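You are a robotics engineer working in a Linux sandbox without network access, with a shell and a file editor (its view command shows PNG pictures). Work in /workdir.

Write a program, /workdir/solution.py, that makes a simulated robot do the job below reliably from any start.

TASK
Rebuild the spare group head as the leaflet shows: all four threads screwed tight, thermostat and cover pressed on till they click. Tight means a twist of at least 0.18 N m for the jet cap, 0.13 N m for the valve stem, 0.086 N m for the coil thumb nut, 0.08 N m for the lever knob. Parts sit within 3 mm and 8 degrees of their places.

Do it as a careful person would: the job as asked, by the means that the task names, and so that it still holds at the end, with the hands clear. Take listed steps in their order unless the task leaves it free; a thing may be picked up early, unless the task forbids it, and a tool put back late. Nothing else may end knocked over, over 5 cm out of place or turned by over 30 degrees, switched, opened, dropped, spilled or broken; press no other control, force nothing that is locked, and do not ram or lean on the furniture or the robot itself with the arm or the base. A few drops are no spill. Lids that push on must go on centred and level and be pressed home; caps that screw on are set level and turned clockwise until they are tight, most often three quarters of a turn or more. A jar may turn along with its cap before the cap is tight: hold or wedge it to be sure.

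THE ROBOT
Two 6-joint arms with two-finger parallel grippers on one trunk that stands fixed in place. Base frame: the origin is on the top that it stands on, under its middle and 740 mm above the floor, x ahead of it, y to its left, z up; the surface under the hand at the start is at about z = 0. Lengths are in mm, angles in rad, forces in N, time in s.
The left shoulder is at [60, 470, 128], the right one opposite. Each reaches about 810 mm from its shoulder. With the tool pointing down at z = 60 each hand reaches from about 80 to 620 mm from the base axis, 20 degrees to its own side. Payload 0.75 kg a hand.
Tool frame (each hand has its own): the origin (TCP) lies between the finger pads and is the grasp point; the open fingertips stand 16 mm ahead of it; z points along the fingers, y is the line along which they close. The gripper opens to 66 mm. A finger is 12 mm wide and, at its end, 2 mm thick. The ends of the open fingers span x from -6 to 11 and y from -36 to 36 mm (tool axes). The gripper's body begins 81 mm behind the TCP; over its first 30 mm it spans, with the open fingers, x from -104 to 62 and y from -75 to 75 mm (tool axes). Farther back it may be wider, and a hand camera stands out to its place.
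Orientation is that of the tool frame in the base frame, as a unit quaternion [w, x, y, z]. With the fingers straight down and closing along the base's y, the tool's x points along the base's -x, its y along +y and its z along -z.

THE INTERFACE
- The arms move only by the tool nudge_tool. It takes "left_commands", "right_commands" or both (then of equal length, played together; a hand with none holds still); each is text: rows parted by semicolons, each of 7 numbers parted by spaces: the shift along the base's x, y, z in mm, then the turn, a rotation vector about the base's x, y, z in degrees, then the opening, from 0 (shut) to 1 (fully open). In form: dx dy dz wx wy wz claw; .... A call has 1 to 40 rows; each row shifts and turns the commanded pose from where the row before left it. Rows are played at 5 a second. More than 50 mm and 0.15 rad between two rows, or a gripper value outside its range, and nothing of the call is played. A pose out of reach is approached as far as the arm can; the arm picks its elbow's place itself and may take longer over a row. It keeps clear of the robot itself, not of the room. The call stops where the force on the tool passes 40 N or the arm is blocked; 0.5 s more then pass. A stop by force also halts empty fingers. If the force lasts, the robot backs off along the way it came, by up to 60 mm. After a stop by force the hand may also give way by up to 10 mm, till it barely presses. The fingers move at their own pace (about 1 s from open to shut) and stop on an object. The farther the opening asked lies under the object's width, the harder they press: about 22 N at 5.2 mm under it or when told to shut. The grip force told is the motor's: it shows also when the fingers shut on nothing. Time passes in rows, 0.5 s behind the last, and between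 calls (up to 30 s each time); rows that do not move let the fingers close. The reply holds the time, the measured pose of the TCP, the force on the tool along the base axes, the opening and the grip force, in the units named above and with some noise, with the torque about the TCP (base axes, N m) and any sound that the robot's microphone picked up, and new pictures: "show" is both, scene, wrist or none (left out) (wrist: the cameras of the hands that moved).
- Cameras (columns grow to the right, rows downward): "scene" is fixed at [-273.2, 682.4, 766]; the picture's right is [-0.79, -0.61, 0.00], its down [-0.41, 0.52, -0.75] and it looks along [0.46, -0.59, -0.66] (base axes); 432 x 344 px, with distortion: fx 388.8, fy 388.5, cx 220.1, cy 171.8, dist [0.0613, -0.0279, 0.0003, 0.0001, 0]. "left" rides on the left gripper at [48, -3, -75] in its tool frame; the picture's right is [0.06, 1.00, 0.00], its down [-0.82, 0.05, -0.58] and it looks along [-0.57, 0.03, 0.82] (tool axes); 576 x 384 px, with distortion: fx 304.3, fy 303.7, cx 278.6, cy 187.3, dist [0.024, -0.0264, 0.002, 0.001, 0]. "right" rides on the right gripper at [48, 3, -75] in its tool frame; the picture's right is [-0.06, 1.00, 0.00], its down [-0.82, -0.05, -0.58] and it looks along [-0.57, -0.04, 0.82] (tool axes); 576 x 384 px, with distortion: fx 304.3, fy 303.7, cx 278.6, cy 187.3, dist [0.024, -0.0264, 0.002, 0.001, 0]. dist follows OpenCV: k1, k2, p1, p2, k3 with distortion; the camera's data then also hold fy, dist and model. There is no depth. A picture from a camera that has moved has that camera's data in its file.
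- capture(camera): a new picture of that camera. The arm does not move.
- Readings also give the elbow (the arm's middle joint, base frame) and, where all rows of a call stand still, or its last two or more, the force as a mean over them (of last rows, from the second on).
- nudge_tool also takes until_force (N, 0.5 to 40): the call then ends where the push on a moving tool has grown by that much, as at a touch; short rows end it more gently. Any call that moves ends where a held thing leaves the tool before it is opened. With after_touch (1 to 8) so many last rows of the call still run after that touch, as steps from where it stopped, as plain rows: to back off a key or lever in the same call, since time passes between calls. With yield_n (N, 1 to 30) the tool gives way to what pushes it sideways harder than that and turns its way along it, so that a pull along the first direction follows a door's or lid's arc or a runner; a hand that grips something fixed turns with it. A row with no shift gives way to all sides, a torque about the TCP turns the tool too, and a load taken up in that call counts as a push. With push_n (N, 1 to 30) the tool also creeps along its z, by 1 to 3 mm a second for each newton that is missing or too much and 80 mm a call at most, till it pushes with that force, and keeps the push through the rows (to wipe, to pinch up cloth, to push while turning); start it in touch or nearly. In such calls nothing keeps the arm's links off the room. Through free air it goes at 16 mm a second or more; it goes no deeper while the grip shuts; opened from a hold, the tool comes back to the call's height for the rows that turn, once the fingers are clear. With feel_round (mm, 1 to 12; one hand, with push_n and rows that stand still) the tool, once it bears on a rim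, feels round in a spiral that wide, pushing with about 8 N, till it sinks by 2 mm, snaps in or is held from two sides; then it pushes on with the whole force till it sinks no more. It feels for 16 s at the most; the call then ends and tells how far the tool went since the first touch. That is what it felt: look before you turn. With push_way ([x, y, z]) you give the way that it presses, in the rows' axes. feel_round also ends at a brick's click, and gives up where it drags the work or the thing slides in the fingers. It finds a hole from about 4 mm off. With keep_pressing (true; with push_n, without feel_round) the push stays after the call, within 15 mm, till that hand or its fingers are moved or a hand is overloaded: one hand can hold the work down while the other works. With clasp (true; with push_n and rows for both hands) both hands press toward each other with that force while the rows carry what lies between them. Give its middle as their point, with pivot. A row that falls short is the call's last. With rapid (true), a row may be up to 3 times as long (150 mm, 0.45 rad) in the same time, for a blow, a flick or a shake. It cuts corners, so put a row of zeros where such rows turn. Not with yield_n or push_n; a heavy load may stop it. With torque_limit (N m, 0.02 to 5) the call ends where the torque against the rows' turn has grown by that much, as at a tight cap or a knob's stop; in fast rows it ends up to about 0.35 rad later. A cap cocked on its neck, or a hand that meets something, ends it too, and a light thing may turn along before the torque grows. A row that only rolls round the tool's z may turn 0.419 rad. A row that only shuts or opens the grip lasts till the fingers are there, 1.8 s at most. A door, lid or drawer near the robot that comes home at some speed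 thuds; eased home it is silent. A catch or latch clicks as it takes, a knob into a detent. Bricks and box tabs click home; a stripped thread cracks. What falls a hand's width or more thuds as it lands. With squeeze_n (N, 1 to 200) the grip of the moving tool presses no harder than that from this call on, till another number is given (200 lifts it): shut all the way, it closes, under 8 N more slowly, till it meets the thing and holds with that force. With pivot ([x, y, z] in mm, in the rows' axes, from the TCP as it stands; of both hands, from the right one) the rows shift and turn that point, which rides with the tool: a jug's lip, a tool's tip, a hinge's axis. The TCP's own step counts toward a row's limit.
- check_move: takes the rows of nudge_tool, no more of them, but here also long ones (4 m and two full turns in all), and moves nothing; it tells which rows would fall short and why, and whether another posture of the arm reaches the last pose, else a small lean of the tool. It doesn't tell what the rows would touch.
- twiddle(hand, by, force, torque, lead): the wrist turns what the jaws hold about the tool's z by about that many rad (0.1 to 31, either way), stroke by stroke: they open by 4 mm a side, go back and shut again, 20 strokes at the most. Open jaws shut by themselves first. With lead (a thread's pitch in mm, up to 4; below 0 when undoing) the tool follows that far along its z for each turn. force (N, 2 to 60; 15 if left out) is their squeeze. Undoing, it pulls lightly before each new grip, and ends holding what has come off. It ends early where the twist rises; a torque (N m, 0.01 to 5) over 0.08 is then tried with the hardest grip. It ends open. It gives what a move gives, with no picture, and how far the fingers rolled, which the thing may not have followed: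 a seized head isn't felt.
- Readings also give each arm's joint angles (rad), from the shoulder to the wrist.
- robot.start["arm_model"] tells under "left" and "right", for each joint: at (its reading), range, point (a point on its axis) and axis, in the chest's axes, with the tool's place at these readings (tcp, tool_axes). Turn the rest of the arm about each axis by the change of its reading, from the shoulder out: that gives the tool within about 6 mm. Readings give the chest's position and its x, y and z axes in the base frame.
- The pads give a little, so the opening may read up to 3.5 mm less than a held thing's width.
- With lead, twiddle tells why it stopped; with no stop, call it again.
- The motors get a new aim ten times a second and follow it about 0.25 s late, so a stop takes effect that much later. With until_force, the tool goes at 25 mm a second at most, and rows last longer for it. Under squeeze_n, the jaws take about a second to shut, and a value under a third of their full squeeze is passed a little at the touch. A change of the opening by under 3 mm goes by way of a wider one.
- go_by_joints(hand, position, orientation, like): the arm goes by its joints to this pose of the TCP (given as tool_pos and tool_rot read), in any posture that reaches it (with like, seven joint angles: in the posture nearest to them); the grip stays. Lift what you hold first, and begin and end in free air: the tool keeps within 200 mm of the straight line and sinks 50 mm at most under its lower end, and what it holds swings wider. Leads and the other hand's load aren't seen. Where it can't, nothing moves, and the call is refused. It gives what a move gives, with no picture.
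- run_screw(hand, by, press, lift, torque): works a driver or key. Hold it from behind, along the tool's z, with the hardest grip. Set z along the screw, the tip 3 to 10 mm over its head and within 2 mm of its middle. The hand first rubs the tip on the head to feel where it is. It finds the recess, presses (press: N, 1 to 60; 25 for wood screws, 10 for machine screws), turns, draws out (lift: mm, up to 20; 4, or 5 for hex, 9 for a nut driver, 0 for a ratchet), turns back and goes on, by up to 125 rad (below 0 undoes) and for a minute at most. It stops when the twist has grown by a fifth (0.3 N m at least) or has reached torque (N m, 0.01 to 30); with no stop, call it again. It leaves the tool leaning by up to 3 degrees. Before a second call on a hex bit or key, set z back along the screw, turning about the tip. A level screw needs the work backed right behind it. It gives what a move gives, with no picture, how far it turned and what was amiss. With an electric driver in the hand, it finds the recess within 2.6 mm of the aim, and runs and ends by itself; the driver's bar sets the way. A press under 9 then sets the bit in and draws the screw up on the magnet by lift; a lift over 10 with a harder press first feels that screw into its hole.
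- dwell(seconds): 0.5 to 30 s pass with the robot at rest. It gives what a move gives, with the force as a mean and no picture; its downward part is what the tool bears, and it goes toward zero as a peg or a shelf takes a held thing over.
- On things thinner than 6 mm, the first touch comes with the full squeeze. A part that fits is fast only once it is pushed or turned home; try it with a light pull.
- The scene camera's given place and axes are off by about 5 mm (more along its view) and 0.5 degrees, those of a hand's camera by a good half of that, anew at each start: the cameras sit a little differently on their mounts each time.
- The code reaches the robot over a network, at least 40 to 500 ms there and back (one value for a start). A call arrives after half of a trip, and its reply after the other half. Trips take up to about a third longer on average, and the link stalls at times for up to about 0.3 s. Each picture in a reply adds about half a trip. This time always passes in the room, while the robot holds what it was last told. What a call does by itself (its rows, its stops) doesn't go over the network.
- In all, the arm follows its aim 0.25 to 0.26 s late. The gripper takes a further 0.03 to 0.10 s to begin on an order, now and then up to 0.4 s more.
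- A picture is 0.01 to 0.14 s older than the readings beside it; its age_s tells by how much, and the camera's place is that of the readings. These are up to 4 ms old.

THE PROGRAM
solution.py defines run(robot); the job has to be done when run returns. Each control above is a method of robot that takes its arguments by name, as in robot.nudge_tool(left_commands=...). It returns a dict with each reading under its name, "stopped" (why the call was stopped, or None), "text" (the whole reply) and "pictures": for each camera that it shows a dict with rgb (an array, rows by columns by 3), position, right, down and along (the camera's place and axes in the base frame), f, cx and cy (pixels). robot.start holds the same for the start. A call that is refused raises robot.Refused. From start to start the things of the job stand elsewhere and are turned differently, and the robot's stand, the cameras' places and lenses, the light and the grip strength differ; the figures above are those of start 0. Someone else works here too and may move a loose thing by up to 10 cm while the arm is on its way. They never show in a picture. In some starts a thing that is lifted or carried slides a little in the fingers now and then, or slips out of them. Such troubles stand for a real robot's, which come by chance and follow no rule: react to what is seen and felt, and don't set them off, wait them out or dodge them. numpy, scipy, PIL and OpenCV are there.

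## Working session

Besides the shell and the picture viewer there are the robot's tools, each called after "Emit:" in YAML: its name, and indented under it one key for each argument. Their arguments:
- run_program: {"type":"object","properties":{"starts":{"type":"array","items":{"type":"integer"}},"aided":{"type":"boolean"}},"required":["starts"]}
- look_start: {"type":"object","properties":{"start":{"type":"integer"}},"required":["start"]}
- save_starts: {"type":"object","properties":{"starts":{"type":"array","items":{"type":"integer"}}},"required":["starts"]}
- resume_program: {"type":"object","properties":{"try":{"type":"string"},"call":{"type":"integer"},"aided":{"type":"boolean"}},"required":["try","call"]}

Start 0 reads:
clock: 0.0
left_tool_pos: [303.0, 396.7, 266.4]
left_tool_rot: [-0.004, 0.0, 1.0, 0.002]
left_ft_force: [0.6, 0.1, 0.7]
left_torque: [0.01, 0.0, -0.01]
left_grip_width: 66.1
left_gripper_force: 0.0
left_joint angles: [0.293, -0.335, 0.0, 1.789, 0.0, 1.698, 0.291]
left_elbow: [18.8, 482.1, 431.4]
right_tool_pos: [395.7, -470.4, 204.7]
right_tool_rot: [-0.005, -0.002, 1.0, -0.001]
right_ft_force: [-0.3, -0.1, 0.4]
right_torque: [0.01, -0.02, -0.04]
right_grip_width: 65.9
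right_gripper_force: 0.1
right_joint angles: [0.0, -0.068, 0.0, 1.728, -0.002, 1.492, -0.003]
right_elbow: [98.3, -468.4, 429.2]
chest position: [0.1, -0.1, 127.9]
chest axes: [[1.0, 0.0, 0.0], [0.0, 1.0, 0.0], [0.0, 0.0, 1.0]]
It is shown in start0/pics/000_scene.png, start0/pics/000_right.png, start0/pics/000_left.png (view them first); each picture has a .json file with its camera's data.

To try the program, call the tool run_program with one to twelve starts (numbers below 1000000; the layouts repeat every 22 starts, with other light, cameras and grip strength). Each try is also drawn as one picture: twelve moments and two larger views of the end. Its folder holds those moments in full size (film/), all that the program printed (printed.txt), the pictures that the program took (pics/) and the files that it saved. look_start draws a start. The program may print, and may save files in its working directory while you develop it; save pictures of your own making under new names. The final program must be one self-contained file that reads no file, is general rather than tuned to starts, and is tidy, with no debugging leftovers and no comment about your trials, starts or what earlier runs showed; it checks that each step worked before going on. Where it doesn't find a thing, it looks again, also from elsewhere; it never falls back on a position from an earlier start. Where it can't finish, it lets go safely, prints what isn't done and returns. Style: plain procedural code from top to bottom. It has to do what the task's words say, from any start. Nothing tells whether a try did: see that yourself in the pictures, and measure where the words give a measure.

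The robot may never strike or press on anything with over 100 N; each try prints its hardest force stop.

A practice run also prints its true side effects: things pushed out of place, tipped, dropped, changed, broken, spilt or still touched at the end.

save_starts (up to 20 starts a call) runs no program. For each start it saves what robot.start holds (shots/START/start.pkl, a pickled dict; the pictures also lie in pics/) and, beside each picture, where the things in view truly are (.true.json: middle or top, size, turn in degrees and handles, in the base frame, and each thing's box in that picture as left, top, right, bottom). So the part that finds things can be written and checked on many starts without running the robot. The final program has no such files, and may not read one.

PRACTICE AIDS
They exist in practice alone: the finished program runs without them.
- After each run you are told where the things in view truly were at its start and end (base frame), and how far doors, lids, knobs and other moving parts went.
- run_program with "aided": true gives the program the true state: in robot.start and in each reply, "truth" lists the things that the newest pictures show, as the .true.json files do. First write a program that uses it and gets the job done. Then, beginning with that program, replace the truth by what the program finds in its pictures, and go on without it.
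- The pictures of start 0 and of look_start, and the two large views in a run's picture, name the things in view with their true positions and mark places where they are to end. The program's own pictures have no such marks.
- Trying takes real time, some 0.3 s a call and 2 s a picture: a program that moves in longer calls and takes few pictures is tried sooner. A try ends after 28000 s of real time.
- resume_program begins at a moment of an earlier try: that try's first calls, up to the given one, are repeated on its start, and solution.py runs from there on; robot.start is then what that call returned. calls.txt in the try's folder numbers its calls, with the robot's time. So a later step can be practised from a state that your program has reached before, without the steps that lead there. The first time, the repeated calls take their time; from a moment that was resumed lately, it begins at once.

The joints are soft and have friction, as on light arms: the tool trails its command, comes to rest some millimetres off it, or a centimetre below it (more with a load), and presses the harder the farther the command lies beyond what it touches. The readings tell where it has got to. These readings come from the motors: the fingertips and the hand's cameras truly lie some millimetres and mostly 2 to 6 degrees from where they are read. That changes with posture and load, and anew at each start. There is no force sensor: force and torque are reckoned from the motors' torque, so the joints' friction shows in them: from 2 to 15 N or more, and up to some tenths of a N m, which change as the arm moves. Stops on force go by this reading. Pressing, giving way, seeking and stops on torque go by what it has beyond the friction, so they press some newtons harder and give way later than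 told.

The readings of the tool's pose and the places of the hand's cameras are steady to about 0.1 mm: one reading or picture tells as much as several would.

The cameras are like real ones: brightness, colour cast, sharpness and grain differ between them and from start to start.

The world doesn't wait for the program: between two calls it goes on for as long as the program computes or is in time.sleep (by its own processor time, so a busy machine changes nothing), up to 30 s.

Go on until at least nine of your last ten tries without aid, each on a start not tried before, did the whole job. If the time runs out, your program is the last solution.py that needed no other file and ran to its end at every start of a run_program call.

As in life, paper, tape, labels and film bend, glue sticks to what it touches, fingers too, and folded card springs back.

```bash
cd /workdir; ls -laR . | head -50; cat start0/pics/*.json; nproc; free -g; python3 -c "import cv2, numpy, scipy; print(cv2.__version__, numpy.__version__, scipy.__version__)"; pip list 2>/dev/null
```

```text
.:
total 16
drwxr-xr-x  4 agent agent 4096 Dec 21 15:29 .
drwxr-xr-x 22 root  root  4096 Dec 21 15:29 ..
drwxr-xr-x  2 agent agent 4096 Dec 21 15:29 pics
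drwxr-xr-x  3 agent agent 4096 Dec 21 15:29 start0

./pics:
total 8
drwxr-xr-x 2 agent agent 4096 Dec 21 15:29 .
drwxr-xr-x 4 agent agent 4096 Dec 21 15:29 ..

./start0:
total 12
drwxr-xr-x 3 agent agent 4096 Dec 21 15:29 .
drwxr-xr-x 4 agent agent 4096 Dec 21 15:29 ..
drwxr-xr-x 2 agent agent 4096 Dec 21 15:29 pics

./start0/pics:
total 712
drwxr-xr-x 2 agent agent   4096 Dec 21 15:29 .
drwxr-xr-x 3 agent agent   4096 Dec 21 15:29 ..
-rw-r--r-- 1 agent agent    270 Jan  1  1970 000_left.json
-rw-r--r-- 1 agent agent 242895 Jan  1  1970 000_left.png
-rw-r--r-- 1 agent agent    273 Jan  1  1970 000_right.json
-rw-r--r-- 1 agent agent 224730 Jan  1  1970 000_right.png
-rw-r--r-- 1 agent agent    275 Jan  1  1970 000_scene.json
-rw-r--r-- 1 agent agent 234714 Jan  1  1970 000_scene.png
{"position": [256.3, 393.2, 342.4], "right": [-0.0594, 0.9982, 0.0034], "down": [0.8214, 0.0469, 0.5684], "along": [0.5673, 0.0365, -0.8228], "f": 304.3, "cx": 278.6, "cy": 187.3, "fy": 303.7, "dist": [0.024, -0.0264, 0.002, 0.001, 0], "model": "radial", "age_s": 0.103}{"position": [349.0, -467.2, 280.6], "right": [0.0568, 0.9984, -0.0027], "down": [0.8226, -0.0452, 0.5668], "along": [0.5658, -0.0345, -0.8239], "f": 304.3, "cx": 278.6, "cy": 187.3, "fy": 303.7, "dist": [0.024, -0.0264, 0.002, 0.001, 0], "model": "radial", "age_s": 0.113}{"position": [-273.2, 682.4, 766.0], "right": [-0.7903, -0.6128, 0.0], "down": [-0.4065, 0.5243, -0.7482], "along": [0.4585, -0.5913, -0.6634], "f": 388.8, "cx": 220.1, "cy": 171.8, "fy": 388.5, "dist": [0.0613, -0.0279, 0.0003, 0.0001, 0], "model": "radial", "age_s": 0.115}2
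               total        used        free      shared  buff/cache   available
Mem:               3           0           3           0           0           3
Swap:              0           0           0
4.12.0 2.3.5 1.16.1
```

View /workdir/start0/pics/000_scene.png

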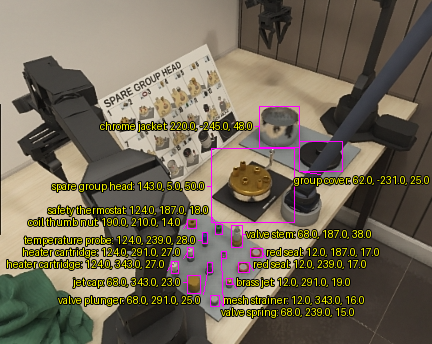

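View /workdir/start0/pics/000_right.png

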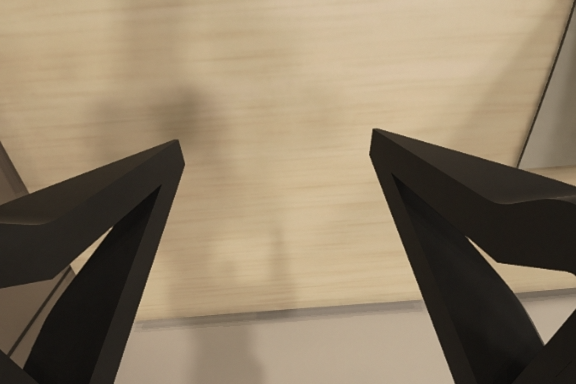

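View /workdir/start0/pics/000_left.png

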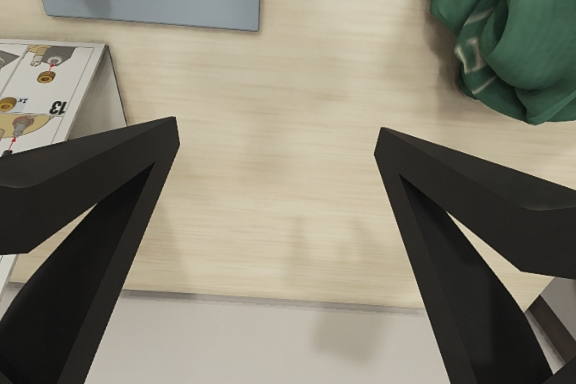

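Emit:
save_starts:
  starts: [0,1,2,3,4,5,6,7,8,9,10,11,12,13,14,15,16,17,18,19]

```text
shots/0: start.pkl, pics/000_scene.true.json, pics/000_right.true.json, pics/000_left.true.json
shots/1: start.pkl, pics/000_scene.true.json, pics/000_right.true.json, pics/000_left.true.json
shots/2: start.pkl, pics/000_scene.true.json, pics/000_right.true.json, pics/000_left.true.json
shots/3: start.pkl, pics/000_scene.true.json, pics/000_right.true.json, pics/000_left.true.json
shots/4: start.pkl, pics/000_scene.true.json, pics/000_right.true.json, pics/000_left.true.json
shots/5: start.pkl, pics/000_scene.true.json, pics/000_right.true.json, pics/000_left.true.json
shots/6: start.pkl, pics/000_scene.true.json, pics/000_right.true.json, pics/000_left.true.json
shots/7: start.pkl, pics/000_scene.true.json, pics/000_right.true.json, pics/000_left.true.json
shots/8: start.pkl, pics/000_scene.true.json, pics/000_right.true.json, pics/000_left.true.json
shots/9: start.pkl, pics/000_scene.true.json, pics/000_right.true.json, pics/000_left.true.json
shots/10: start.pkl, pics/000_scene.true.json, pics/000_right.true.json, pics/000_left.true.json
shots/11: start.pkl, pics/000_scene.true.json, pics/000_right.true.json, pics/000_left.true.json
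shots/12: start.pkl, pics/000_scene.true.json, pics/000_right.true.json, pics/000_left.true.json
shots/13: start.pkl, pics/000_scene.true.json, pics/000_right.true.json, pics/000_left.true.json
shots/14: start.pkl, pics/000_scene.true.json, pics/000_right.true.json, pics/000_left.true.json
shots/15: start.pkl, pics/000_scene.true.json, pics/000_right.true.json, pics/000_left.true.json
shots/16: start.pkl, pics/000_scene.true.json, pics/000_right.true.json, pics/000_left.true.json
shots/17: start.pkl, pics/000_scene.true.json, pics/000_right.true.json, pics/000_left.true.json
shots/18: start.pkl, pics/000_scene.true.json, pics/000_right.true.json, pics/000_left.true.json
shots/19: start.pkl, pics/000_scene.true.json, pics/000_right.true.json, pics/000_left.true.json
```

Emit:
look_start:
  start: 1

```text
clock: 0.0
left_tool_pos: [328.6, 456.0, 323.6]
left_tool_rot: [-0.003, 0.0, 1.0, 0.002]
left_ft_force: [-0.3, 0.5, -0.3]
left_torque: [0.0, -0.02, -0.01]
left_grip_width: 65.9
left_gripper_force: 0.2
left_joint angles: [0.054, -0.25, 0.0, 1.515, -0.003, 1.88, 0.054]
left_elbow: [43.5, 471.8, 431.6]
right_tool_pos: [396.3, -470.7, 204.6]
right_tool_rot: [-0.004, -0.002, 1.0, -0.001]
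right_ft_force: [0.5, 0.2, -0.1]
right_torque: [-0.03, 0.02, 0.02]
right_grip_width: 65.9
right_gripper_force: 0.0
right_joint angles: [0.0, -0.068, 0.0, 1.73, -0.002, 1.491, -0.003]
right_elbow: [98.6, -469.1, 432.5]
chest position: [-0.1, -0.1, 128.0]
chest axes: [[1.0, 0.0, 0.0], [0.0, 1.0, 0.0], [0.0, 0.0, 1.0]]
pictures: runs/002_start1/pics/000_scene.png, runs/002_start1/pics/000_right.png, runs/002_start1/pics/000_left.png
```

```bash
cd /workdir; ls shots/0 shots/0/pics; cat shots/0/pics/000_scene.true.json; echo; cat shots/0/pics/000_left.true.json; python3 -c "
import pickle
d=pickle.load(open('shots/0/start.pkl','rb'))
for k,v in d.items():
    if k=='pictures':
        for c,p in v.items(): print(c,{kk:(vv if kk!='rgb' else vv.shape) for kk,vv in p.items()})
    else: print(k,repr(v))
"
```

```text
shots/0:
pics
start.pkl

shots/0/pics:
000_left.json
000_left.png
000_left.true.json
000_right.json
000_right.png
000_right.true.json
000_scene.json
000_scene.png
000_scene.true.json
{"time_s": 0.0, "things": [{"name": "spare group head", "centre": [143.0, 5.0, 50.0], "size": [194.0, 144.0, 99.0], "yaw": -90.0, "tilt": 0, "foot_top_z": [0.0, 99.0], "box": [211, 148, 294, 222]}, {"name": "red seal", "centre": [12.0, 239.0, 17.0], "size": [25.0, 25.0, 4.0], "yaw": -90.0, "tilt": 0, "foot_top_z": [15.0, 19.0], "box": [238, 262, 249, 272]}, {"name": "red seal", "centre": [12.0, 187.0, 17.0], "size": [25.0, 25.0, 4.0], "yaw": -90.0, "tilt": 0, "foot_top_z": [15.0, 19.0], "box": [250, 248, 262, 257]}, {"name": "brass jet", "centre": [12.0, 291.0, 19.0], "size": [12.0, 11.0, 21.0], "yaw": -90.0, "tilt": 0, "foot_top_z": [8.0, 29.0], "box": [226, 278, 232, 284]}, {"name": "mesh strainer", "centre": [12.0, 343.0, 16.0], "size": [16.0, 16.0, 16.0], "yaw": -90.0, "tilt": 0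, "foot_top_z": [8.0, 24.0], "box": [210, 295, 219, 306]}, {"name": "valve plunger", "centre": [68.0, 291.0, 25.0], "size": [12.0, 12.0, 33.0], "yaw": -90.0, "tilt": 0, "foot_top_z": [8.0, 41.0], "box": [207, 262, 212, 272]}, {"name": "valve spring", "centre": [68.0, 239.0, 15.0], "size": [10.0, 10.0, 14.0], "yaw": -90.0, "tilt": 0, "foot_top_z": [8.0, 22.0], "box": [221, 251, 226, 258]}, {"name": "heater cartridge", "centre": [124.0, 343.0, 27.0], "size": [14.0, 14.0, 38.0], "yaw": -90.0, "tilt": 0, "foot_top_z": [8.0, 46.0], "box": [171, 261, 178, 273]}, {"name": "heater cartridge", "centre": [124.0, 291.0, 27.0], "size": [14.0, 14.0, 38.0], "yaw": -90.0, "tilt": 0, "foot_top_z": [8.0, 46.0], "box": [187, 247, 193, 257]}, {"name": "temperature probe", "centre": [124.0, 239.0, 28.0], "size": [13.0, 13.0, 39.0], "yaw": -90.0, "tilt": 0, "foot_top_z": [8.0, 47.0], "box": [202, 232, 207, 243]}, {"name": "chrome jacket", "centre": [220.0, -245.0, 48.0], "size": [116.0, 116.0, 80.0], "yaw": -90.0, "tilt": 0, "foot_top_z": [8.0, 88.0], "box": [259, 106, 299, 147]}, {"name": "jet cap", "centre": [68.0, 343.0, 23.0], "size": [27.0, 27.0, 30.0], "yaw": -90.0, "tilt": 0, "foot_top_z": [8.0, 38.0], "box": [187, 275, 200, 293]}, {"name": "valve stem", "centre": [68.0, 187.0, 38.0], "size": [26.0, 26.0, 60.0], "yaw": -90.0, "tilt": 0, "foot_top_z": [8.0, 68.0], "box": [231, 225, 242, 247]}, {"name": "safety thermostat", "centre": [124.0, 187.0, 18.0], "size": [16.0, 16.0, 20.0], "yaw": -90.0, "tilt": 0, "foot_top_z": [8.0, 28.0], "box": [215, 224, 222, 234]}, {"name": "coil thumb nut", "centre": [190.0, 210.0, 14.0], "size": [20.0, 20.0, 11.0], "yaw": -90.0, "tilt": 0, "foot_top_z": [8.0, 19.0], "box": [187, 219, 196, 228]}, {"name": "group cover", "centre": [62.0, -231.0, 25.0], "size":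 [125.0, 125.0, 34.0], "yaw": -90.0, "tilt": 0, "foot_top_z": [8.0, 42.0], "box": [299, 141, 342, 171]}]}
{"time_s": 0.0, "things": [{"name": "spare group head", "centre": [143.0, 5.0, 50.0], "size": [194.0, 144.0, 99.0], "yaw": -90.0, "tilt": 0, "foot_top_z": [0.0, 99.0]}, {"name": "red seal", "centre": [12.0, 239.0, 17.0], "size": [25.0, 25.0, 4.0], "yaw": -90.0, "tilt": 0, "foot_top_z": [15.0, 19.0]}, {"name": "red seal", "centre": [12.0, 187.0, 17.0], "size": [25.0, 25.0, 4.0], "yaw": -90.0, "tilt": 0, "foot_top_z": [15.0, 19.0]}, {"name": "brass jet", "centre": [12.0, 291.0, 19.0], "size": [12.0, 11.0, 21.0], "yaw": -90.0, "tilt": 0, "foot_top_z": [8.0, 29.0]}, {"name": "mesh strainer", "centre": [12.0, 343.0, 16.0], "size": [16.0, 16.0, 16.0], "yaw": -90.0, "tilt": 0, "foot_top_z": [8.0, 24.0]}, {"name": "valve plunger", "centre": [68.0, 291.0, 25.0], "size": [12.0, 12.0, 33.0], "yaw": -90.0, "tilt": 0, "foot_top_z": [8.0, 41.0]}, {"name": "valve spring", "centre": [68.0, 239.0, 15.0], "size": [10.0, 10.0, 14.0], "yaw": -90.0, "tilt": 0, "foot_top_z": [8.0, 22.0]}, {"name": "heater cartridge", "centre": [124.0, 343.0, 27.0], "size": [14.0, 14.0, 38.0], "yaw": -90.0, "tilt": 0, "foot_top_z": [8.0, 46.0]}, {"name": "heater cartridge", "centre": [124.0, 291.0, 27.0], "size": [14.0, 14.0, 38.0], "yaw": -90.0, "tilt": 0, "foot_top_z": [8.0, 46.0]}, {"name": "temperature probe", "centre": [124.0, 239.0, 28.0], "size": [13.0, 13.0, 39.0], "yaw": -90.0, "tilt": 0, "foot_top_z": [8.0, 47.0]}, {"name": "chrome jacket", "centre": [220.0, -245.0, 48.0], "size": [116.0, 116.0, 80.0], "yaw": -90.0, "tilt": 0, "foot_top_z": [8.0, 88.0]}, {"name": "jet cap", "centre": [68.0, 343.0, 23.0], "size": [27.0, 27.0, 30.0], "yaw": -90.0, "tilt": 0, "foot_top_z": [8.0, 38.0]}, {"name": "valve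 stem", "centre": [68.0, 187.0, 38.0], "size": [26.0, 26.0, 60.0], "yaw": -90.0, "tilt": 0, "foot_top_z": [8.0, 68.0]}, {"name": "safety thermostat", "centre": [124.0, 187.0, 18.0], "size": [16.0, 16.0, 20.0], "yaw": -90.0, "tilt": 0, "foot_top_z": [8.0, 28.0]}, {"name": "coil thumb nut", "centre": [190.0, 210.0, 14.0], "size": [20.0, 20.0, 11.0], "yaw": -90.0, "tilt": 0, "foot_top_z": [8.0, 19.0]}, {"name": "group cover", "centre": [62.0, -231.0, 25.0], "size": [125.0, 125.0, 34.0], "yaw": -90.0, "tilt": 0, "foot_top_z": [8.0, 42.0]}]}stopped None
text 'clock: 0.0\nleft_tool_pos: [303.0, 396.7, 266.4]\nleft_tool_rot: [-0.004, 0.0, 1.0, 0.002]\nleft_ft_force: [0.6, 0.1, 0.7]\nleft_torque: [0.01, 0.0, -0.01]\nleft_grip_width: 66.1\nleft_gripper_force: 0.0\nleft_joint angles: [0.293, -0.335, 0.0, 1.789, 0.0, 1.698, 0.291]\nleft_elbow: [18.8, 482.1, 431.4]\nright_tool_pos: [395.7, -470.4, 204.7]\nright_tool_rot: [-0.005, -0.002, 1.0, -0.001]\nright_ft_force: [-0.3, -0.1, 0.4]\nright_torque: [0.01, -0.02, -0.04]\nright_grip_width: 65.9\nright_gripper_force: 0.1\nright_joint angles: [0.0, -0.068, 0.0, 1.728, -0.002, 1.492, -0.003]\nright_elbow: [98.3, -468.4, 429.2]\nchest position: [0.1, -0.1, 127.9]\nchest axes: [[1.0, 0.0, 0.0], [0.0, 1.0, 0.0], [0.0, 0.0, 1.0]]'
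clock 0.0
left_tool_pos [303.0, 396.7, 266.4]
left_tool_rot [-0.004, 0.0, 1.0, 0.002]
left_ft_force [0.6, 0.1, 0.7]
left_torque [0.01, 0.0, -0.01]
left_grip_width 66.1
left_gripper_force 0.0
left_joint angles [0.293, -0.335, 0.0, 1.789, 0.0, 1.698, 0.291]
left_elbow [18.8, 482.1, 431.4]
right_tool_pos [395.7, -470.4, 204.7]
right_tool_rot [-0.005, -0.002, 1.0, -0.001]
right_ft_force [-0.3, -0.1, 0.4]
right_torque [0.01, -0.02, -0.04]
right_grip_width 65.9
right_gripper_force 0.1
right_joint angles [0.0, -0.068, 0.0, 1.728, -0.002, 1.492, -0.003]
right_elbow [98.3, -468.4, 429.2]
chest position [0.1, -0.1, 127.9]
chest axes [[1.0, 0.0, 0.0], [0.0, 1.0, 0.0], [0.0, 0.0, 1.0]]
scene {'position': array([-273.2,  682.4,  766. ]), 'right': array([-0.7903, -0.6128,  0.    ]), 'down': array([-0.4065,  0.5243, -0.7482]), 'along': array([ 0.4585, -0.5913, -0.6634]), 'f': 388.8, 'cx': 220.1, 'cy': 171.8, 'fy': 388.5, 'dist': array([ 0.0613, -0.0279,  0.0003,  0.0001,  0.    ]), 'model': 'radial', 'age_s': 0.115, 'rgb': (344, 432, 3)}
right {'position': array([ 349. , -467.2,  280.6]), 'right': array([ 0.0568,  0.9984, -0.0027]), 'down': array([ 0.8226, -0.0452,  0.5668]), 'along': array([ 0.5658, -0.0345, -0.8239]), 'f': 304.3, 'cx': 278.6, 'cy': 187.3, 'fy': 303.7, 'dist': array([ 0.024 , -0.0264,  0.002 ,  0.001 ,  0.    ]), 'model': 'radial', 'age_s': 0.113, 'rgb': (384, 576, 3)}
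left {'position': array([256.3, 393.2, 342.4]), 'right': array([-0.0594,  0.9982,  0.0034]), 'down': array([0.8214, 0.0469, 0.5684]), 'along': array([ 0.5673,  0.0365, -0.8228]), 'f': 304.3, 'cx': 278.6, 'cy': 187.3, 'fy': 303.7, 'dist': array([ 0.024 , -0.0264,  0.002 ,  0.001 ,  0.    ]), 'model': 'radial', 'age_s': 0.103, 'rgb': (384, 576, 3)}
arm_model {'left': {'at': [0.29356, -0.33493, 0.0, 1.78826, -0.00035, 1.69768, 0.29199], 'range': [[-3.05433, 3.05433], [-1.81514, 1.22173], [0.0, 0.0], [0.03491, 3.10669], [-3.05433, 3.05433], [-1.8326, 2.19911], [-3.05433, 3.05433]], 'point': [[60.0, 470.0, -48.0], [60.0, 470.0, 0.0], [60.0, 470.0, 0.0], [19.4, 482.3, 302.9], [209.6, 424.8, 326.4], [304.6, 396.1, 338.1], [303.7, 396.4, 233.4]], 'axis': [[0.0, 0.0, -1.0], [0.2893, 0.9572, 0.0], [0.0, 0.0, 0.0], [0.2893, 0.9572, 0.0], [-0.9506, 0.2873, -0.1172], [0.2893, 0.9573, 0.0003], [0.0089, -0.003, 1.0]], 'slides': [False, False, False, False, False, False, False], 'tcp': [302.9, 396.7, 138.4], 'tool_axes': [[-1.0, 0.0006, 0.0081], [0.0006, 1.0, 0.003], [-0.0081, 0.003, -1.0]]}, 'right': {'at': [0.00035, -0.06772, 0.0, 1.7284, -0.00244, 1.49173, -0.00314], 'range': [[-3.05433, 3.05433], [-1.81514, 1.22173], [0.0, 0.0], [0.03491, 3.10669], [-3.05433, 3.05433], [-1.8326, 2.19911], [-3.05433, 3.05433]], 'point': [[60.0, -470.0, -48.0], [60.0, -470.0, 0.0], [60.0, -470.0, 0.0], [99.1, -470.0, 303.4], [298.3, -469.9, 285.4], [397.9, -469.9, 276.5], [396.8, -470.1, 171.7]], 'axis': [[0.0, 0.0, 1.0], [-0.0003, 1.0, 0.0], [0.0, 0.0, 0.0], [-0.0003, 1.0, 0.0], [0.996, 0.0003, -0.0897], [-0.0005, 1.0, -0.0024], [-0.0108, -0.0024, -0.9999]], 'slides': [False, False, False, False, False, False, False], 'tcp': [395.8, -470.4, 76.7], 'tool_axes': [[-0.9999, -0.0028, 0.01], [-0.0029, 1.0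, -0.0023], [-0.01, -0.0024, -0.9999]]}}
```

```bash
cd /workdir; mkdir -p v; python3 -c "
import cv2,numpy as np
ims=[cv2.imread(f'shots/{i}/pics/000_scene.png') for i in range(20)]
print([i.shape for i in ims])
for k in range(2):
    rows=[np.hstack([cv2.resize(x,(432,344)) for x in ims[k*9+r*3:k*9+r*3+3]]) for r in range(3)]
    cv2.imwrite(f'v/m{k}.png',np.vstack(rows))
cv2.imwrite('v/s0.png',cv2.resize(ims[0],None,fx=3,fy=3,interpolation=cv2.INTER_CUBIC))
"
```

```text
[(344, 432, 3), (344, 432, 3), (344, 432, 3), (344, 432, 3), (344, 432, 3), (344, 432, 3), (344, 432, 3), (344, 432, 3), (344, 432, 3), (344, 432, 3), (344, 432, 3), (344, 432, 3), (344, 432, 3), (344, 432, 3), (344, 432, 3), (344, 432, 3), (344, 432, 3), (344, 432, 3), (344, 432, 3), (344, 432, 3)]
```

View /workdir/v/s0.png

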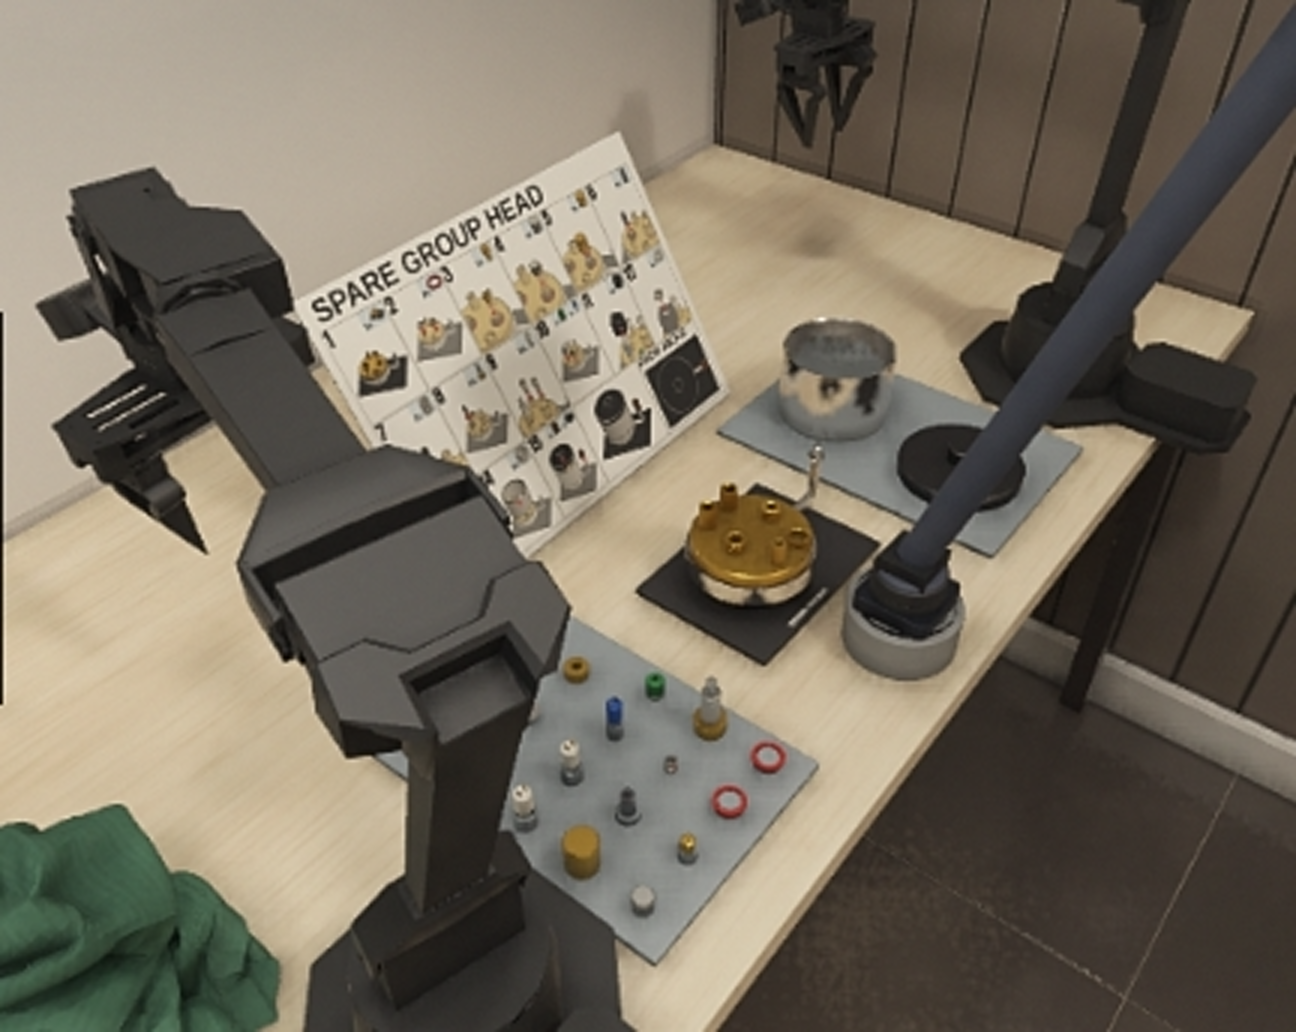

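View /workdir/v/m0.png

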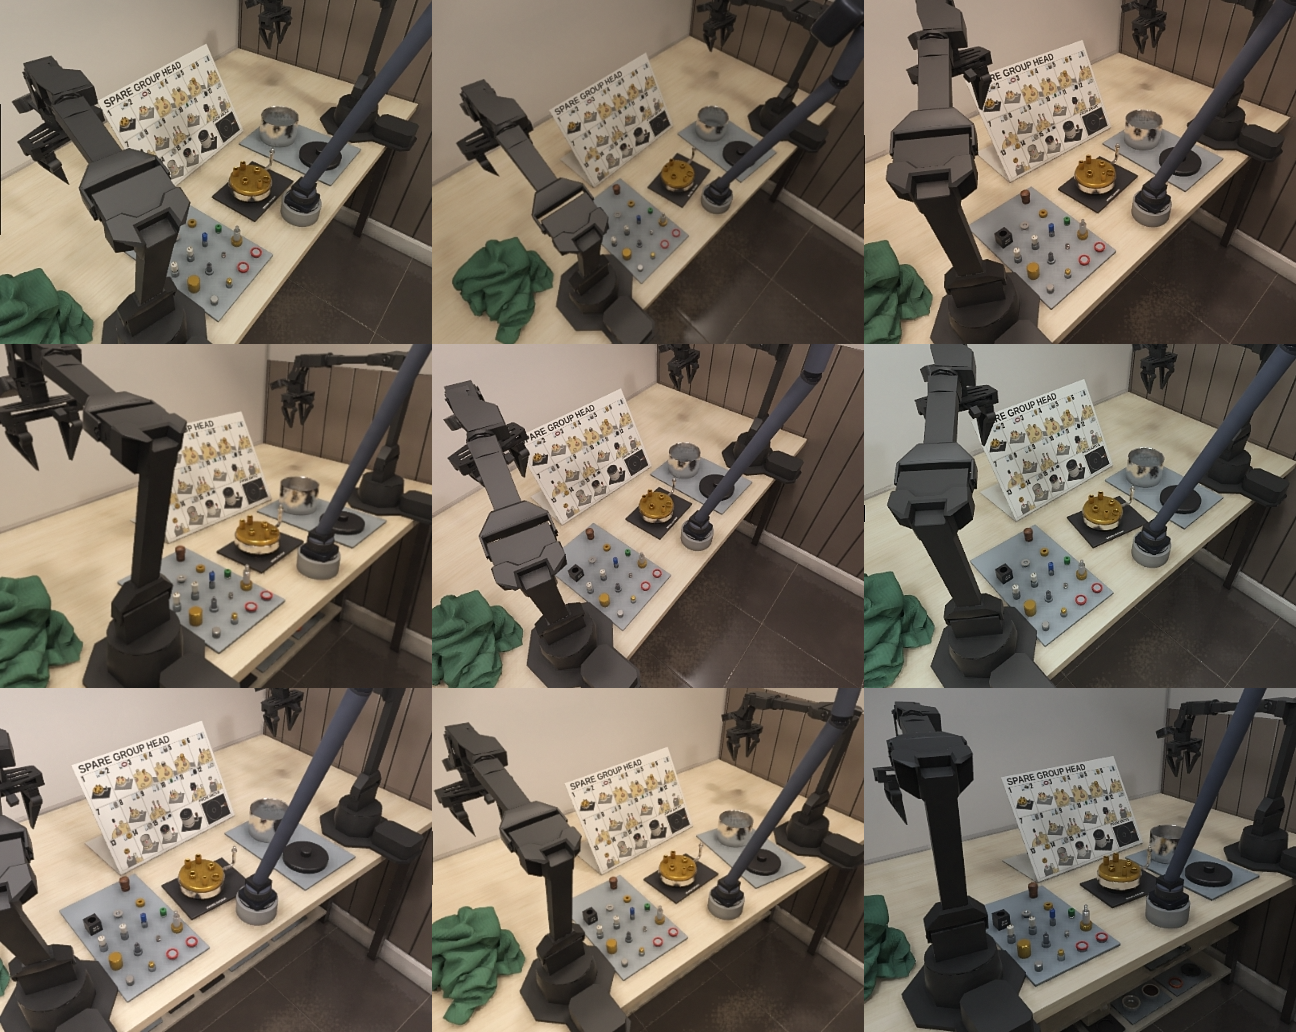

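View /workdir/v/m1.png

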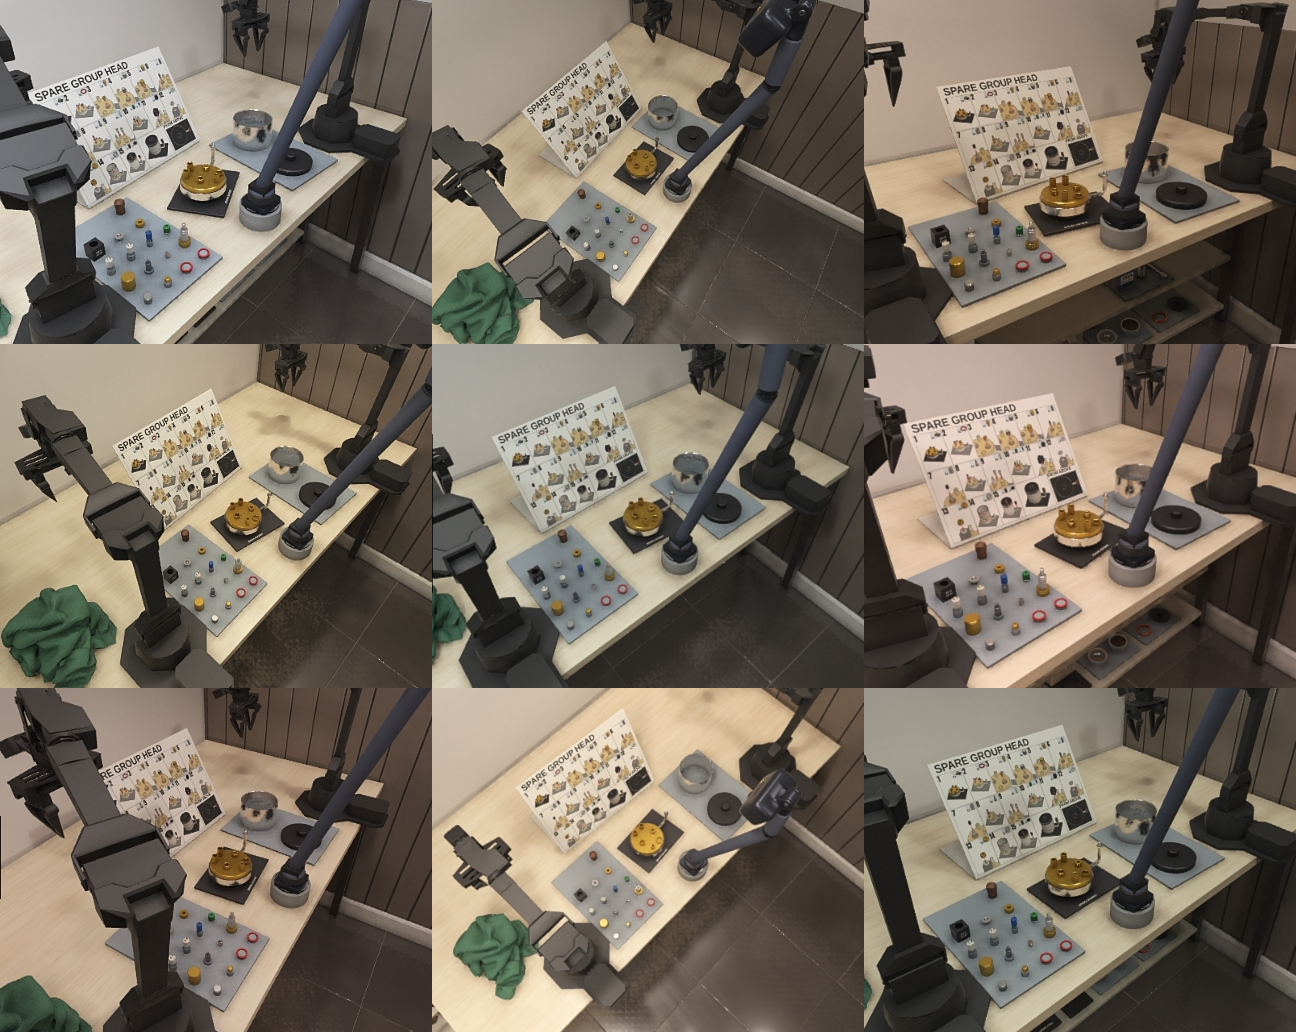

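```bash
cd /workdir; python3 -c "
import json,collections
T=collections.defaultdict(list)
for i in range(20):
    d=json.load(open(f'shots/{i}/pics/000_scene.true.json'))
    print(i,[(t['name'][:9],t['centre'][:2],t['yaw']) for t in d['things'] if t['name'] in('spare group head','chrome jacket','group cover','brass jet','jet cap','valve stem')])
for i in (2,14,16):
  d=json.load(open(f'shots/{i}/pics/000_scene.true.json'))
  for t in d['things']: print(t)
"
```

```text
0 [('spare gro', [143.0, 5.0], -90.0), ('brass jet', [12.0, 291.0], -90.0), ('chrome ja', [220.0, -245.0], -90.0), ('jet cap', [68.0, 343.0], -90.0), ('valve ste', [68.0, 187.0], -90.0), ('group cov', [62.0, -231.0], -90.0)]
1 [('spare gro', [147.0, 15.0], -81.0), ('chrome ja', [215.0, -245.0], -94.0), ('jet cap', [68.0, 343.0], -90.0), ('valve ste', [68.0, 187.0], -90.0), ('group cov', [58.0, -220.0], -94.0)]
2 [('spare gro', [175.0, 12.0], -85.0), ('brass jet', [12.0, 291.0], -90.0), ('chrome ja', [217.0, -240.0], -91.0), ('jet cap', [68.0, 343.0], -90.0), ('valve ste', [68.0, 187.0], -90.0)]
3 [('spare gro', [155.0, 22.0], -88.0), ('brass jet', [12.0, 291.0], -90.0), ('chrome ja', [220.0, -245.0], -90.0), ('jet cap', [68.0, 343.0], -90.0), ('valve ste', [68.0, 187.0], -90.0)]
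4 [('spare gro', [160.0, -15.0], -88.0), ('chrome ja', [224.0, -247.0], -91.0), ('jet cap', [68.0, 343.0], -90.0), ('valve ste', [68.0, 187.0], -90.0), ('group cov', [67.0, -230.0], -91.0)]
5 [('spare gro', [167.0, -7.0], -101.0), ('brass jet', [10.0, 298.0], -91.0), ('chrome ja', [233.0, -248.0], -90.0), ('jet cap', [67.0, 348.0], -91.0), ('valve ste', [64.0, 192.0], -91.0)]
6 [('spare gro', [137.0, 42.0], -94.0), ('brass jet', [12.0, 291.0], -90.0), ('chrome ja', [209.0, -246.0], -90.0), ('jet cap', [68.0, 343.0], -90.0), ('valve ste', [68.0, 187.0], -90.0)]
7 [('spare gro', [173.0, 14.0], -85.0), ('brass jet', [12.0, 291.0], -90.0), ('chrome ja', [215.0, -270.0], -99.0), ('jet cap', [68.0, 343.0], -90.0), ('valve ste', [68.0, 187.0], -90.0)]
8 [('spare gro', [169.0, -17.0], -92.0), ('brass jet', [12.0, 291.0], -90.0), ('chrome ja', [223.0, -241.0], -89.0), ('jet cap', [68.0, 343.0], -90.0), ('valve ste', [68.0, 187.0], -90.0)]
9 [('spare gro', [170.0, 7.0], -63.0), ('brass jet', [12.0, 291.0], -90.0), ('chrome ja', [225.0, -265.0], -95.0), ('jet cap', [68.0, 343.0], -90.0), ('valve ste', [68.0, 187.0], -90.0)]
10 [('spare gro', [153.0, -15.0], -91.0), ('chrome ja', [223.0, -248.0], -93.0), ('jet cap', [68.0, 343.0], -90.0), ('valve ste', [68.0, 187.0], -90.0), ('group cov', [66.0, -226.0], -93.0)]
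11 [('spare gro', [149.0, 33.0], -100.0), ('brass jet', [10.0, 287.0], -90.0), ('chrome ja', [213.0, -249.0], -93.0), ('jet cap', [65.0, 340.0], -90.0), ('valve ste', [67.0, 184.0], -90.0)]
12 [('spare gro', [165.0, 27.0], -102.0), ('brass jet', [12.0, 291.0], -90.0), ('chrome ja', [221.0, -249.0], -94.0), ('jet cap', [68.0, 343.0], -90.0), ('valve ste', [68.0, 187.0], -90.0)]
13 [('spare gro', [157.0, -18.0], -96.0), ('brass jet', [13.0, 287.0], -89.0), ('chrome ja', [220.0, -245.0], -90.0), ('jet cap', [68.0, 340.0], -89.0), ('valve ste', [72.0, 184.0], -89.0)]
14 [('spare gro', [167.0, -13.0], -82.0), ('brass jet', [12.0, 291.0], -90.0), ('chrome ja', [224.0, -258.0], -93.0), ('jet cap', [68.0, 343.0], -90.0), ('valve ste', [68.0, 187.0], -90.0)]
15 [('spare gro', [165.0, 11.0], -84.0), ('brass jet', [12.0, 291.0], -90.0), ('chrome ja', [220.0, -252.0], -92.0), ('jet cap', [68.0, 343.0], -90.0), ('valve ste', [68.0, 187.0], -90.0)]
16 [('spare gro', [169.0, 29.0], -85.0), ('chrome ja', [221.0, -249.0], -90.0), ('jet cap', [68.0, 343.0], -90.0), ('valve ste', [68.0, 187.0], -90.0), ('group cov', [63.0, -235.0], -90.0)]
17 [('spare gro', [161.0, 31.0], -89.0), ('brass jet', [16.0, 289.0], -91.0), ('chrome ja', [226.0, -255.0], -93.0), ('jet cap', [73.0, 341.0], -91.0), ('valve ste', [71.0, 185.0], -91.0)]
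18 [('spare gro', [166.0, 16.0], -97.0), ('brass jet', [12.0, 291.0], -90.0), ('chrome ja', [212.0, -247.0], -91.0), ('jet cap', [68.0, 343.0], -90.0), ('valve ste', [68.0, 187.0], -90.0)]
19 [('spare gro', [165.0, 8.0], -97.0), ('chrome ja', [219.0, -252.0], -94.0), ('jet cap', [68.0, 343.0], -90.0), ('valve ste', [68.0, 187.0], -90.0), ('group cov', [62.0, -228.0], -94.0)]
{'name': 'spare group head', 'centre': [175.0, 12.0, 50.0], 'size': [194.0, 144.0, 99.0], 'yaw': -85.0, 'tilt': 0, 'foot_top_z': [0.0, 99.0], 'box': [194, 143, 274, 214]}
{'name': 'red seal', 'centre': [12.0, 239.0, 17.0], 'size': [25.0, 25.0, 4.0], 'yaw': -90.0, 'tilt': 0, 'foot_top_z': [15.0, 19.0], 'box': [215, 255, 226, 264]}
{'name': 'red seal', 'centre': [12.0, 187.0, 17.0], 'size': [25.0, 25.0, 4.0], 'yaw': -90.0, 'tilt': 0, 'foot_top_z': [15.0, 19.0], 'box': [230, 242, 241, 252]}
{'name': 'brass jet', 'centre': [12.0, 291.0, 19.0], 'size': [12.0, 11.0, 21.0], 'yaw': -90.0, 'tilt': 0, 'foot_top_z': [8.0, 29.0], 'box': [201, 268, 207, 275]}
{'name': 'mesh strainer', 'centre': [12.0, 343.0, 16.0], 'size': [16.0, 16.0, 16.0], 'yaw': -90.0, 'tilt': 0, 'foot_top_z': [8.0, 24.0], 'box': [182, 284, 191, 294]}
{'name': 'valve plunger', 'centre': [68.0, 291.0, 25.0], 'size': [12.0, 12.0, 33.0], 'yaw': -90.0, 'tilt': 0, 'foot_top_z': [8.0, 41.0], 'box': [184, 252, 190, 262]}
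{'name': 'valve spring', 'centre': [68.0, 239.0, 15.0], 'size': [10.0, 10.0, 14.0], 'yaw': -90.0, 'tilt': 0, 'foot_top_z': [8.0, 22.0], 'box': [201, 243, 206, 250]}
{'name': 'heater cartridge', 'centre': [124.0, 343.0, 27.0], 'size': [14.0, 14.0, 38.0], 'yaw': -90.0, 'tilt': 0, 'foot_top_z': [8.0, 46.0], 'box': [149, 248, 156, 259]}
{'name': 'heater cartridge', 'centre': [124.0, 291.0, 27.0], 'size': [14.0, 14.0, 38.0], 'yaw': -90.0, 'tilt': 0, 'foot_top_z': [8.0, 46.0], 'box': [167, 235, 174, 246]}
{'name': 'temperature probe', 'centre': [124.0, 239.0, 28.0], 'size': [13.0, 13.0, 39.0], 'yaw': -90.0, 'tilt': 0, 'foot_top_z': [8.0, 47.0], 'box': [184, 223, 190, 233]}
{'name': 'solenoid coil', 'centre': [190.0, 333.0, 24.0], 'size': [30.0, 30.0, 32.0], 'yaw': -90.0, 'tilt': 0, 'foot_top_z': [8.0, 40.0], 'box': [130, 227, 149, 249]}
{'name': 'thick washer', 'centre': [190.0, 270.0, 17.0], 'size': [20.0, 20.0, 4.0], 'yaw': -90.0, 'tilt': 0, 'foot_top_z': [15.0, 19.0], 'box': [156, 221, 165, 229]}
{'name': 'chrome jacket', 'centre': [217.0, -240.0, 48.0], 'size': [116.0, 116.0, 80.0], 'yaw': -91.0, 'tilt': 0, 'foot_top_z': [8.0, 88.0], 'box': [260, 110, 299, 150]}
{'name': 'jet cap', 'centre': [68.0, 343.0, 23.0], 'size': [27.0, 27.0, 30.0], 'yaw': -90.0, 'tilt': 0, 'foot_top_z': [8.0, 38.0], 'box': [162, 262, 176, 280]}
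{'name': 'valve stem', 'centre': [68.0, 187.0, 38.0], 'size': [26.0, 26.0, 60.0], 'yaw': -90.0, 'tilt': 0, 'foot_top_z': [8.0, 68.0], 'box': [213, 219, 224, 240]}
{'name': 'safety thermostat', 'centre': [124.0, 187.0, 18.0], 'size': [16.0, 16.0, 20.0], 'yaw': -90.0, 'tilt': 0, 'foot_top_z': [8.0, 28.0], 'box': [199, 216, 206, 226]}
{'name': 'spare group head', 'centre': [167.0, -13.0, 50.0], 'size': [194.0, 144.0, 99.0], 'yaw': -82.0, 'tilt': 0, 'foot_top_z': [0.0, 99.0], 'box': [170, 148, 261, 225]}
{'name': 'red seal', 'centre': [12.0, 239.0, 17.0], 'size': [25.0, 25.0, 4.0], 'yaw': -90.0, 'tilt': 0, 'foot_top_z': [15.0, 19.0], 'box': [168, 266, 182, 277]}
{'name': 'red seal', 'centre': [12.0, 187.0, 17.0], 'size': [25.0, 25.0, 4.0], 'yaw': -90.0, 'tilt': 0, 'foot_top_z': [15.0, 19.0], 'box': [190, 254, 203, 264]}
{'name': 'brass jet', 'centre': [12.0, 291.0, 19.0], 'size': [12.0, 11.0, 21.0], 'yaw': -90.0, 'tilt': 0, 'foot_top_z': [8.0, 29.0], 'box': [147, 278, 155, 286]}
{'name': 'mesh strainer', 'centre': [12.0, 343.0, 16.0], 'size': [16.0, 16.0, 16.0], 'yaw': -90.0, 'tilt': 0, 'foot_top_z': [8.0, 24.0], 'box': [121, 293, 131, 307]}
{'name': 'valve plunger', 'centre': [68.0, 291.0, 25.0], 'size': [12.0, 12.0, 33.0], 'yaw': -90.0, 'tilt': 0, 'foot_top_z': [8.0, 41.0], 'box': [130, 259, 138, 273]}
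{'name': 'valve spring', 'centre': [68.0, 239.0, 15.0], 'size': [10.0, 10.0, 14.0], 'yaw': -90.0, 'tilt': 0, 'foot_top_z': [8.0, 22.0], 'box': [154, 254, 160, 262]}
{'name': 'heater cartridge', 'centre': [124.0, 343.0, 27.0], 'size': [14.0, 14.0, 38.0], 'yaw': -90.0, 'tilt': 0, 'foot_top_z': [8.0, 46.0], 'box': [87, 252, 96, 267]}
{'name': 'heater cartridge', 'centre': [124.0, 291.0, 27.0], 'size': [14.0, 14.0, 38.0], 'yaw': -90.0, 'tilt': 0, 'foot_top_z': [8.0, 46.0], 'box': [113, 240, 121, 255]}
{'name': 'temperature probe', 'centre': [124.0, 239.0, 28.0], 'size': [13.0, 13.0, 39.0], 'yaw': -90.0, 'tilt': 0, 'foot_top_z': [8.0, 47.0], 'box': [136, 229, 144, 243]}
{'name': 'solenoid coil', 'centre': [190.0, 333.0, 24.0], 'size': [30.0, 30.0, 32.0], 'yaw': -90.0, 'tilt': 0, 'foot_top_z': [8.0, 40.0], 'box': [69, 232, 92, 259]}
{'name': 'thick washer', 'centre': [190.0, 270.0, 17.0], 'size': [20.0, 20.0, 4.0], 'yaw': -90.0, 'tilt': 0, 'foot_top_z': [15.0, 19.0], 'box': [105, 231, 115, 239]}
{'name': 'chrome jacket', 'centre': [224.0, -258.0, 48.0], 'size': [116.0, 116.0, 80.0], 'yaw': -93.0, 'tilt': 0, 'foot_top_z': [8.0, 88.0], 'box': [251, 120, 289, 165]}
{'name': 'jet cap', 'centre': [68.0, 343.0, 23.0], 'size': [27.0, 27.0, 30.0], 'yaw': -90.0, 'tilt': 0, 'foot_top_z': [8.0, 38.0], 'box': [99, 269, 118, 292]}
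{'name': 'valve stem', 'centre': [68.0, 187.0, 38.0], 'size': [26.0, 26.0, 60.0], 'yaw': -90.0, 'tilt': 0, 'foot_top_z': [8.0, 68.0], 'box': [172, 223, 186, 253]}
{'name': 'safety thermostat', 'centre': [124.0, 187.0, 18.0], 'size': [16.0, 16.0, 20.0], 'yaw': -90.0, 'tilt': 0, 'foot_top_z': [8.0, 28.0], 'box': [158, 226, 166, 239]}
{'name': 'spare group head', 'centre': [169.0, 29.0, 50.0], 'size': [194.0, 144.0, 99.0], 'yaw': -85.0, 'tilt': 0, 'foot_top_z': [0.0, 99.0], 'box': [185, 120, 252, 185]}
{'name': 'red seal', 'centre': [12.0, 239.0, 17.0], 'size': [25.0, 25.0, 4.0], 'yaw': -90.0, 'tilt': 0, 'foot_top_z': [15.0, 19.0], 'box': [203, 221, 211, 229]}
{'name': 'red seal', 'centre': [12.0, 187.0, 17.0], 'size': [25.0, 25.0, 4.0], 'yaw': -90.0, 'tilt': 0, 'foot_top_z': [15.0, 19.0], 'box': [214, 210, 223, 218]}
{'name': 'mesh strainer', 'centre': [12.0, 343.0, 16.0], 'size': [16.0, 16.0, 16.0], 'yaw': -90.0, 'tilt': 0, 'foot_top_z': [8.0, 24.0], 'box': [181, 245, 187, 251]}
{'name': 'heater cartridge', 'centre': [124.0, 343.0, 27.0], 'size': [14.0, 14.0, 38.0], 'yaw': -90.0, 'tilt': 0, 'foot_top_z': [8.0, 46.0], 'box': [157, 220, 162, 226]}
{'name': 'heater cartridge', 'centre': [124.0, 291.0, 27.0], 'size': [14.0, 14.0, 38.0], 'yaw': -90.0, 'tilt': 0, 'foot_top_z': [8.0, 46.0], 'box': [169, 209, 173, 214]}
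{'name': 'solenoid coil', 'centre': [190.0, 333.0, 24.0], 'size': [30.0, 30.0, 32.0], 'yaw': -90.0, 'tilt': 0, 'foot_top_z': [8.0, 40.0], 'box': [141, 200, 156, 214]}
{'name': 'thick washer', 'centre': [190.0, 270.0, 17.0], 'size': [20.0, 20.0, 4.0], 'yaw': -90.0, 'tilt': 0, 'foot_top_z': [15.0, 19.0], 'box': [160, 192, 166, 198]}
{'name': 'chrome jacket', 'centre': [221.0, -249.0, 48.0], 'size': [116.0, 116.0, 80.0], 'yaw': -90.0, 'tilt': 0, 'foot_top_z': [8.0, 88.0], 'box': [246, 65, 281, 106]}
{'name': 'jet cap', 'centre': [68.0, 343.0, 23.0], 'size': [27.0, 27.0, 30.0], 'yaw': -90.0, 'tilt': 0, 'foot_top_z': [8.0, 38.0], 'box': [168, 231, 177, 240]}
{'name': 'valve stem', 'centre': [68.0, 187.0, 38.0], 'size': [26.0, 26.0, 60.0], 'yaw': -90.0, 'tilt': 0, 'foot_top_z': [8.0, 68.0], 'box': [202, 197, 211, 207]}
{'name': 'safety thermostat', 'centre': [124.0, 187.0, 18.0], 'size': [16.0, 16.0, 20.0], 'yaw': -90.0, 'tilt': 0, 'foot_top_z': [8.0, 28.0], 'box': [192, 188, 198, 194]}
{'name': 'coil thumb nut', 'centre': [190.0, 210.0, 14.0], 'size': [20.0, 20.0, 11.0], 'yaw': -90.0, 'tilt': 0, 'foot_top_z': [8.0, 19.0], 'box': [173, 179, 180, 186]}
{'name': 'group cover', 'centre': [63.0, -235.0, 25.0], 'size': [125.0, 125.0, 34.0], 'yaw': -90.0, 'tilt': 0, 'foot_top_z': [8.0, 42.0], 'box': [275, 104, 310, 138]}
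{'name': 'lever knob', 'centre': [260.0, 210.0, 27.0], 'size': [26.0, 26.0, 38.0], 'yaw': -90.0, 'tilt': 0, 'foot_top_z': [8.0, 46.0], 'box': [157, 163, 165, 173]}
{'name': 'green t-shirt', 'centre': [253.0, 633.0, 44.0], 'corners': [[105.0, 698.0, 7.0], [152.0, 548.0, 2.0], [328.0, 570.0, 61.0], [324.0, 723.0, 3.0]], 'top_z': 144.0, 'box': [20, 225, 107, 312]}
```

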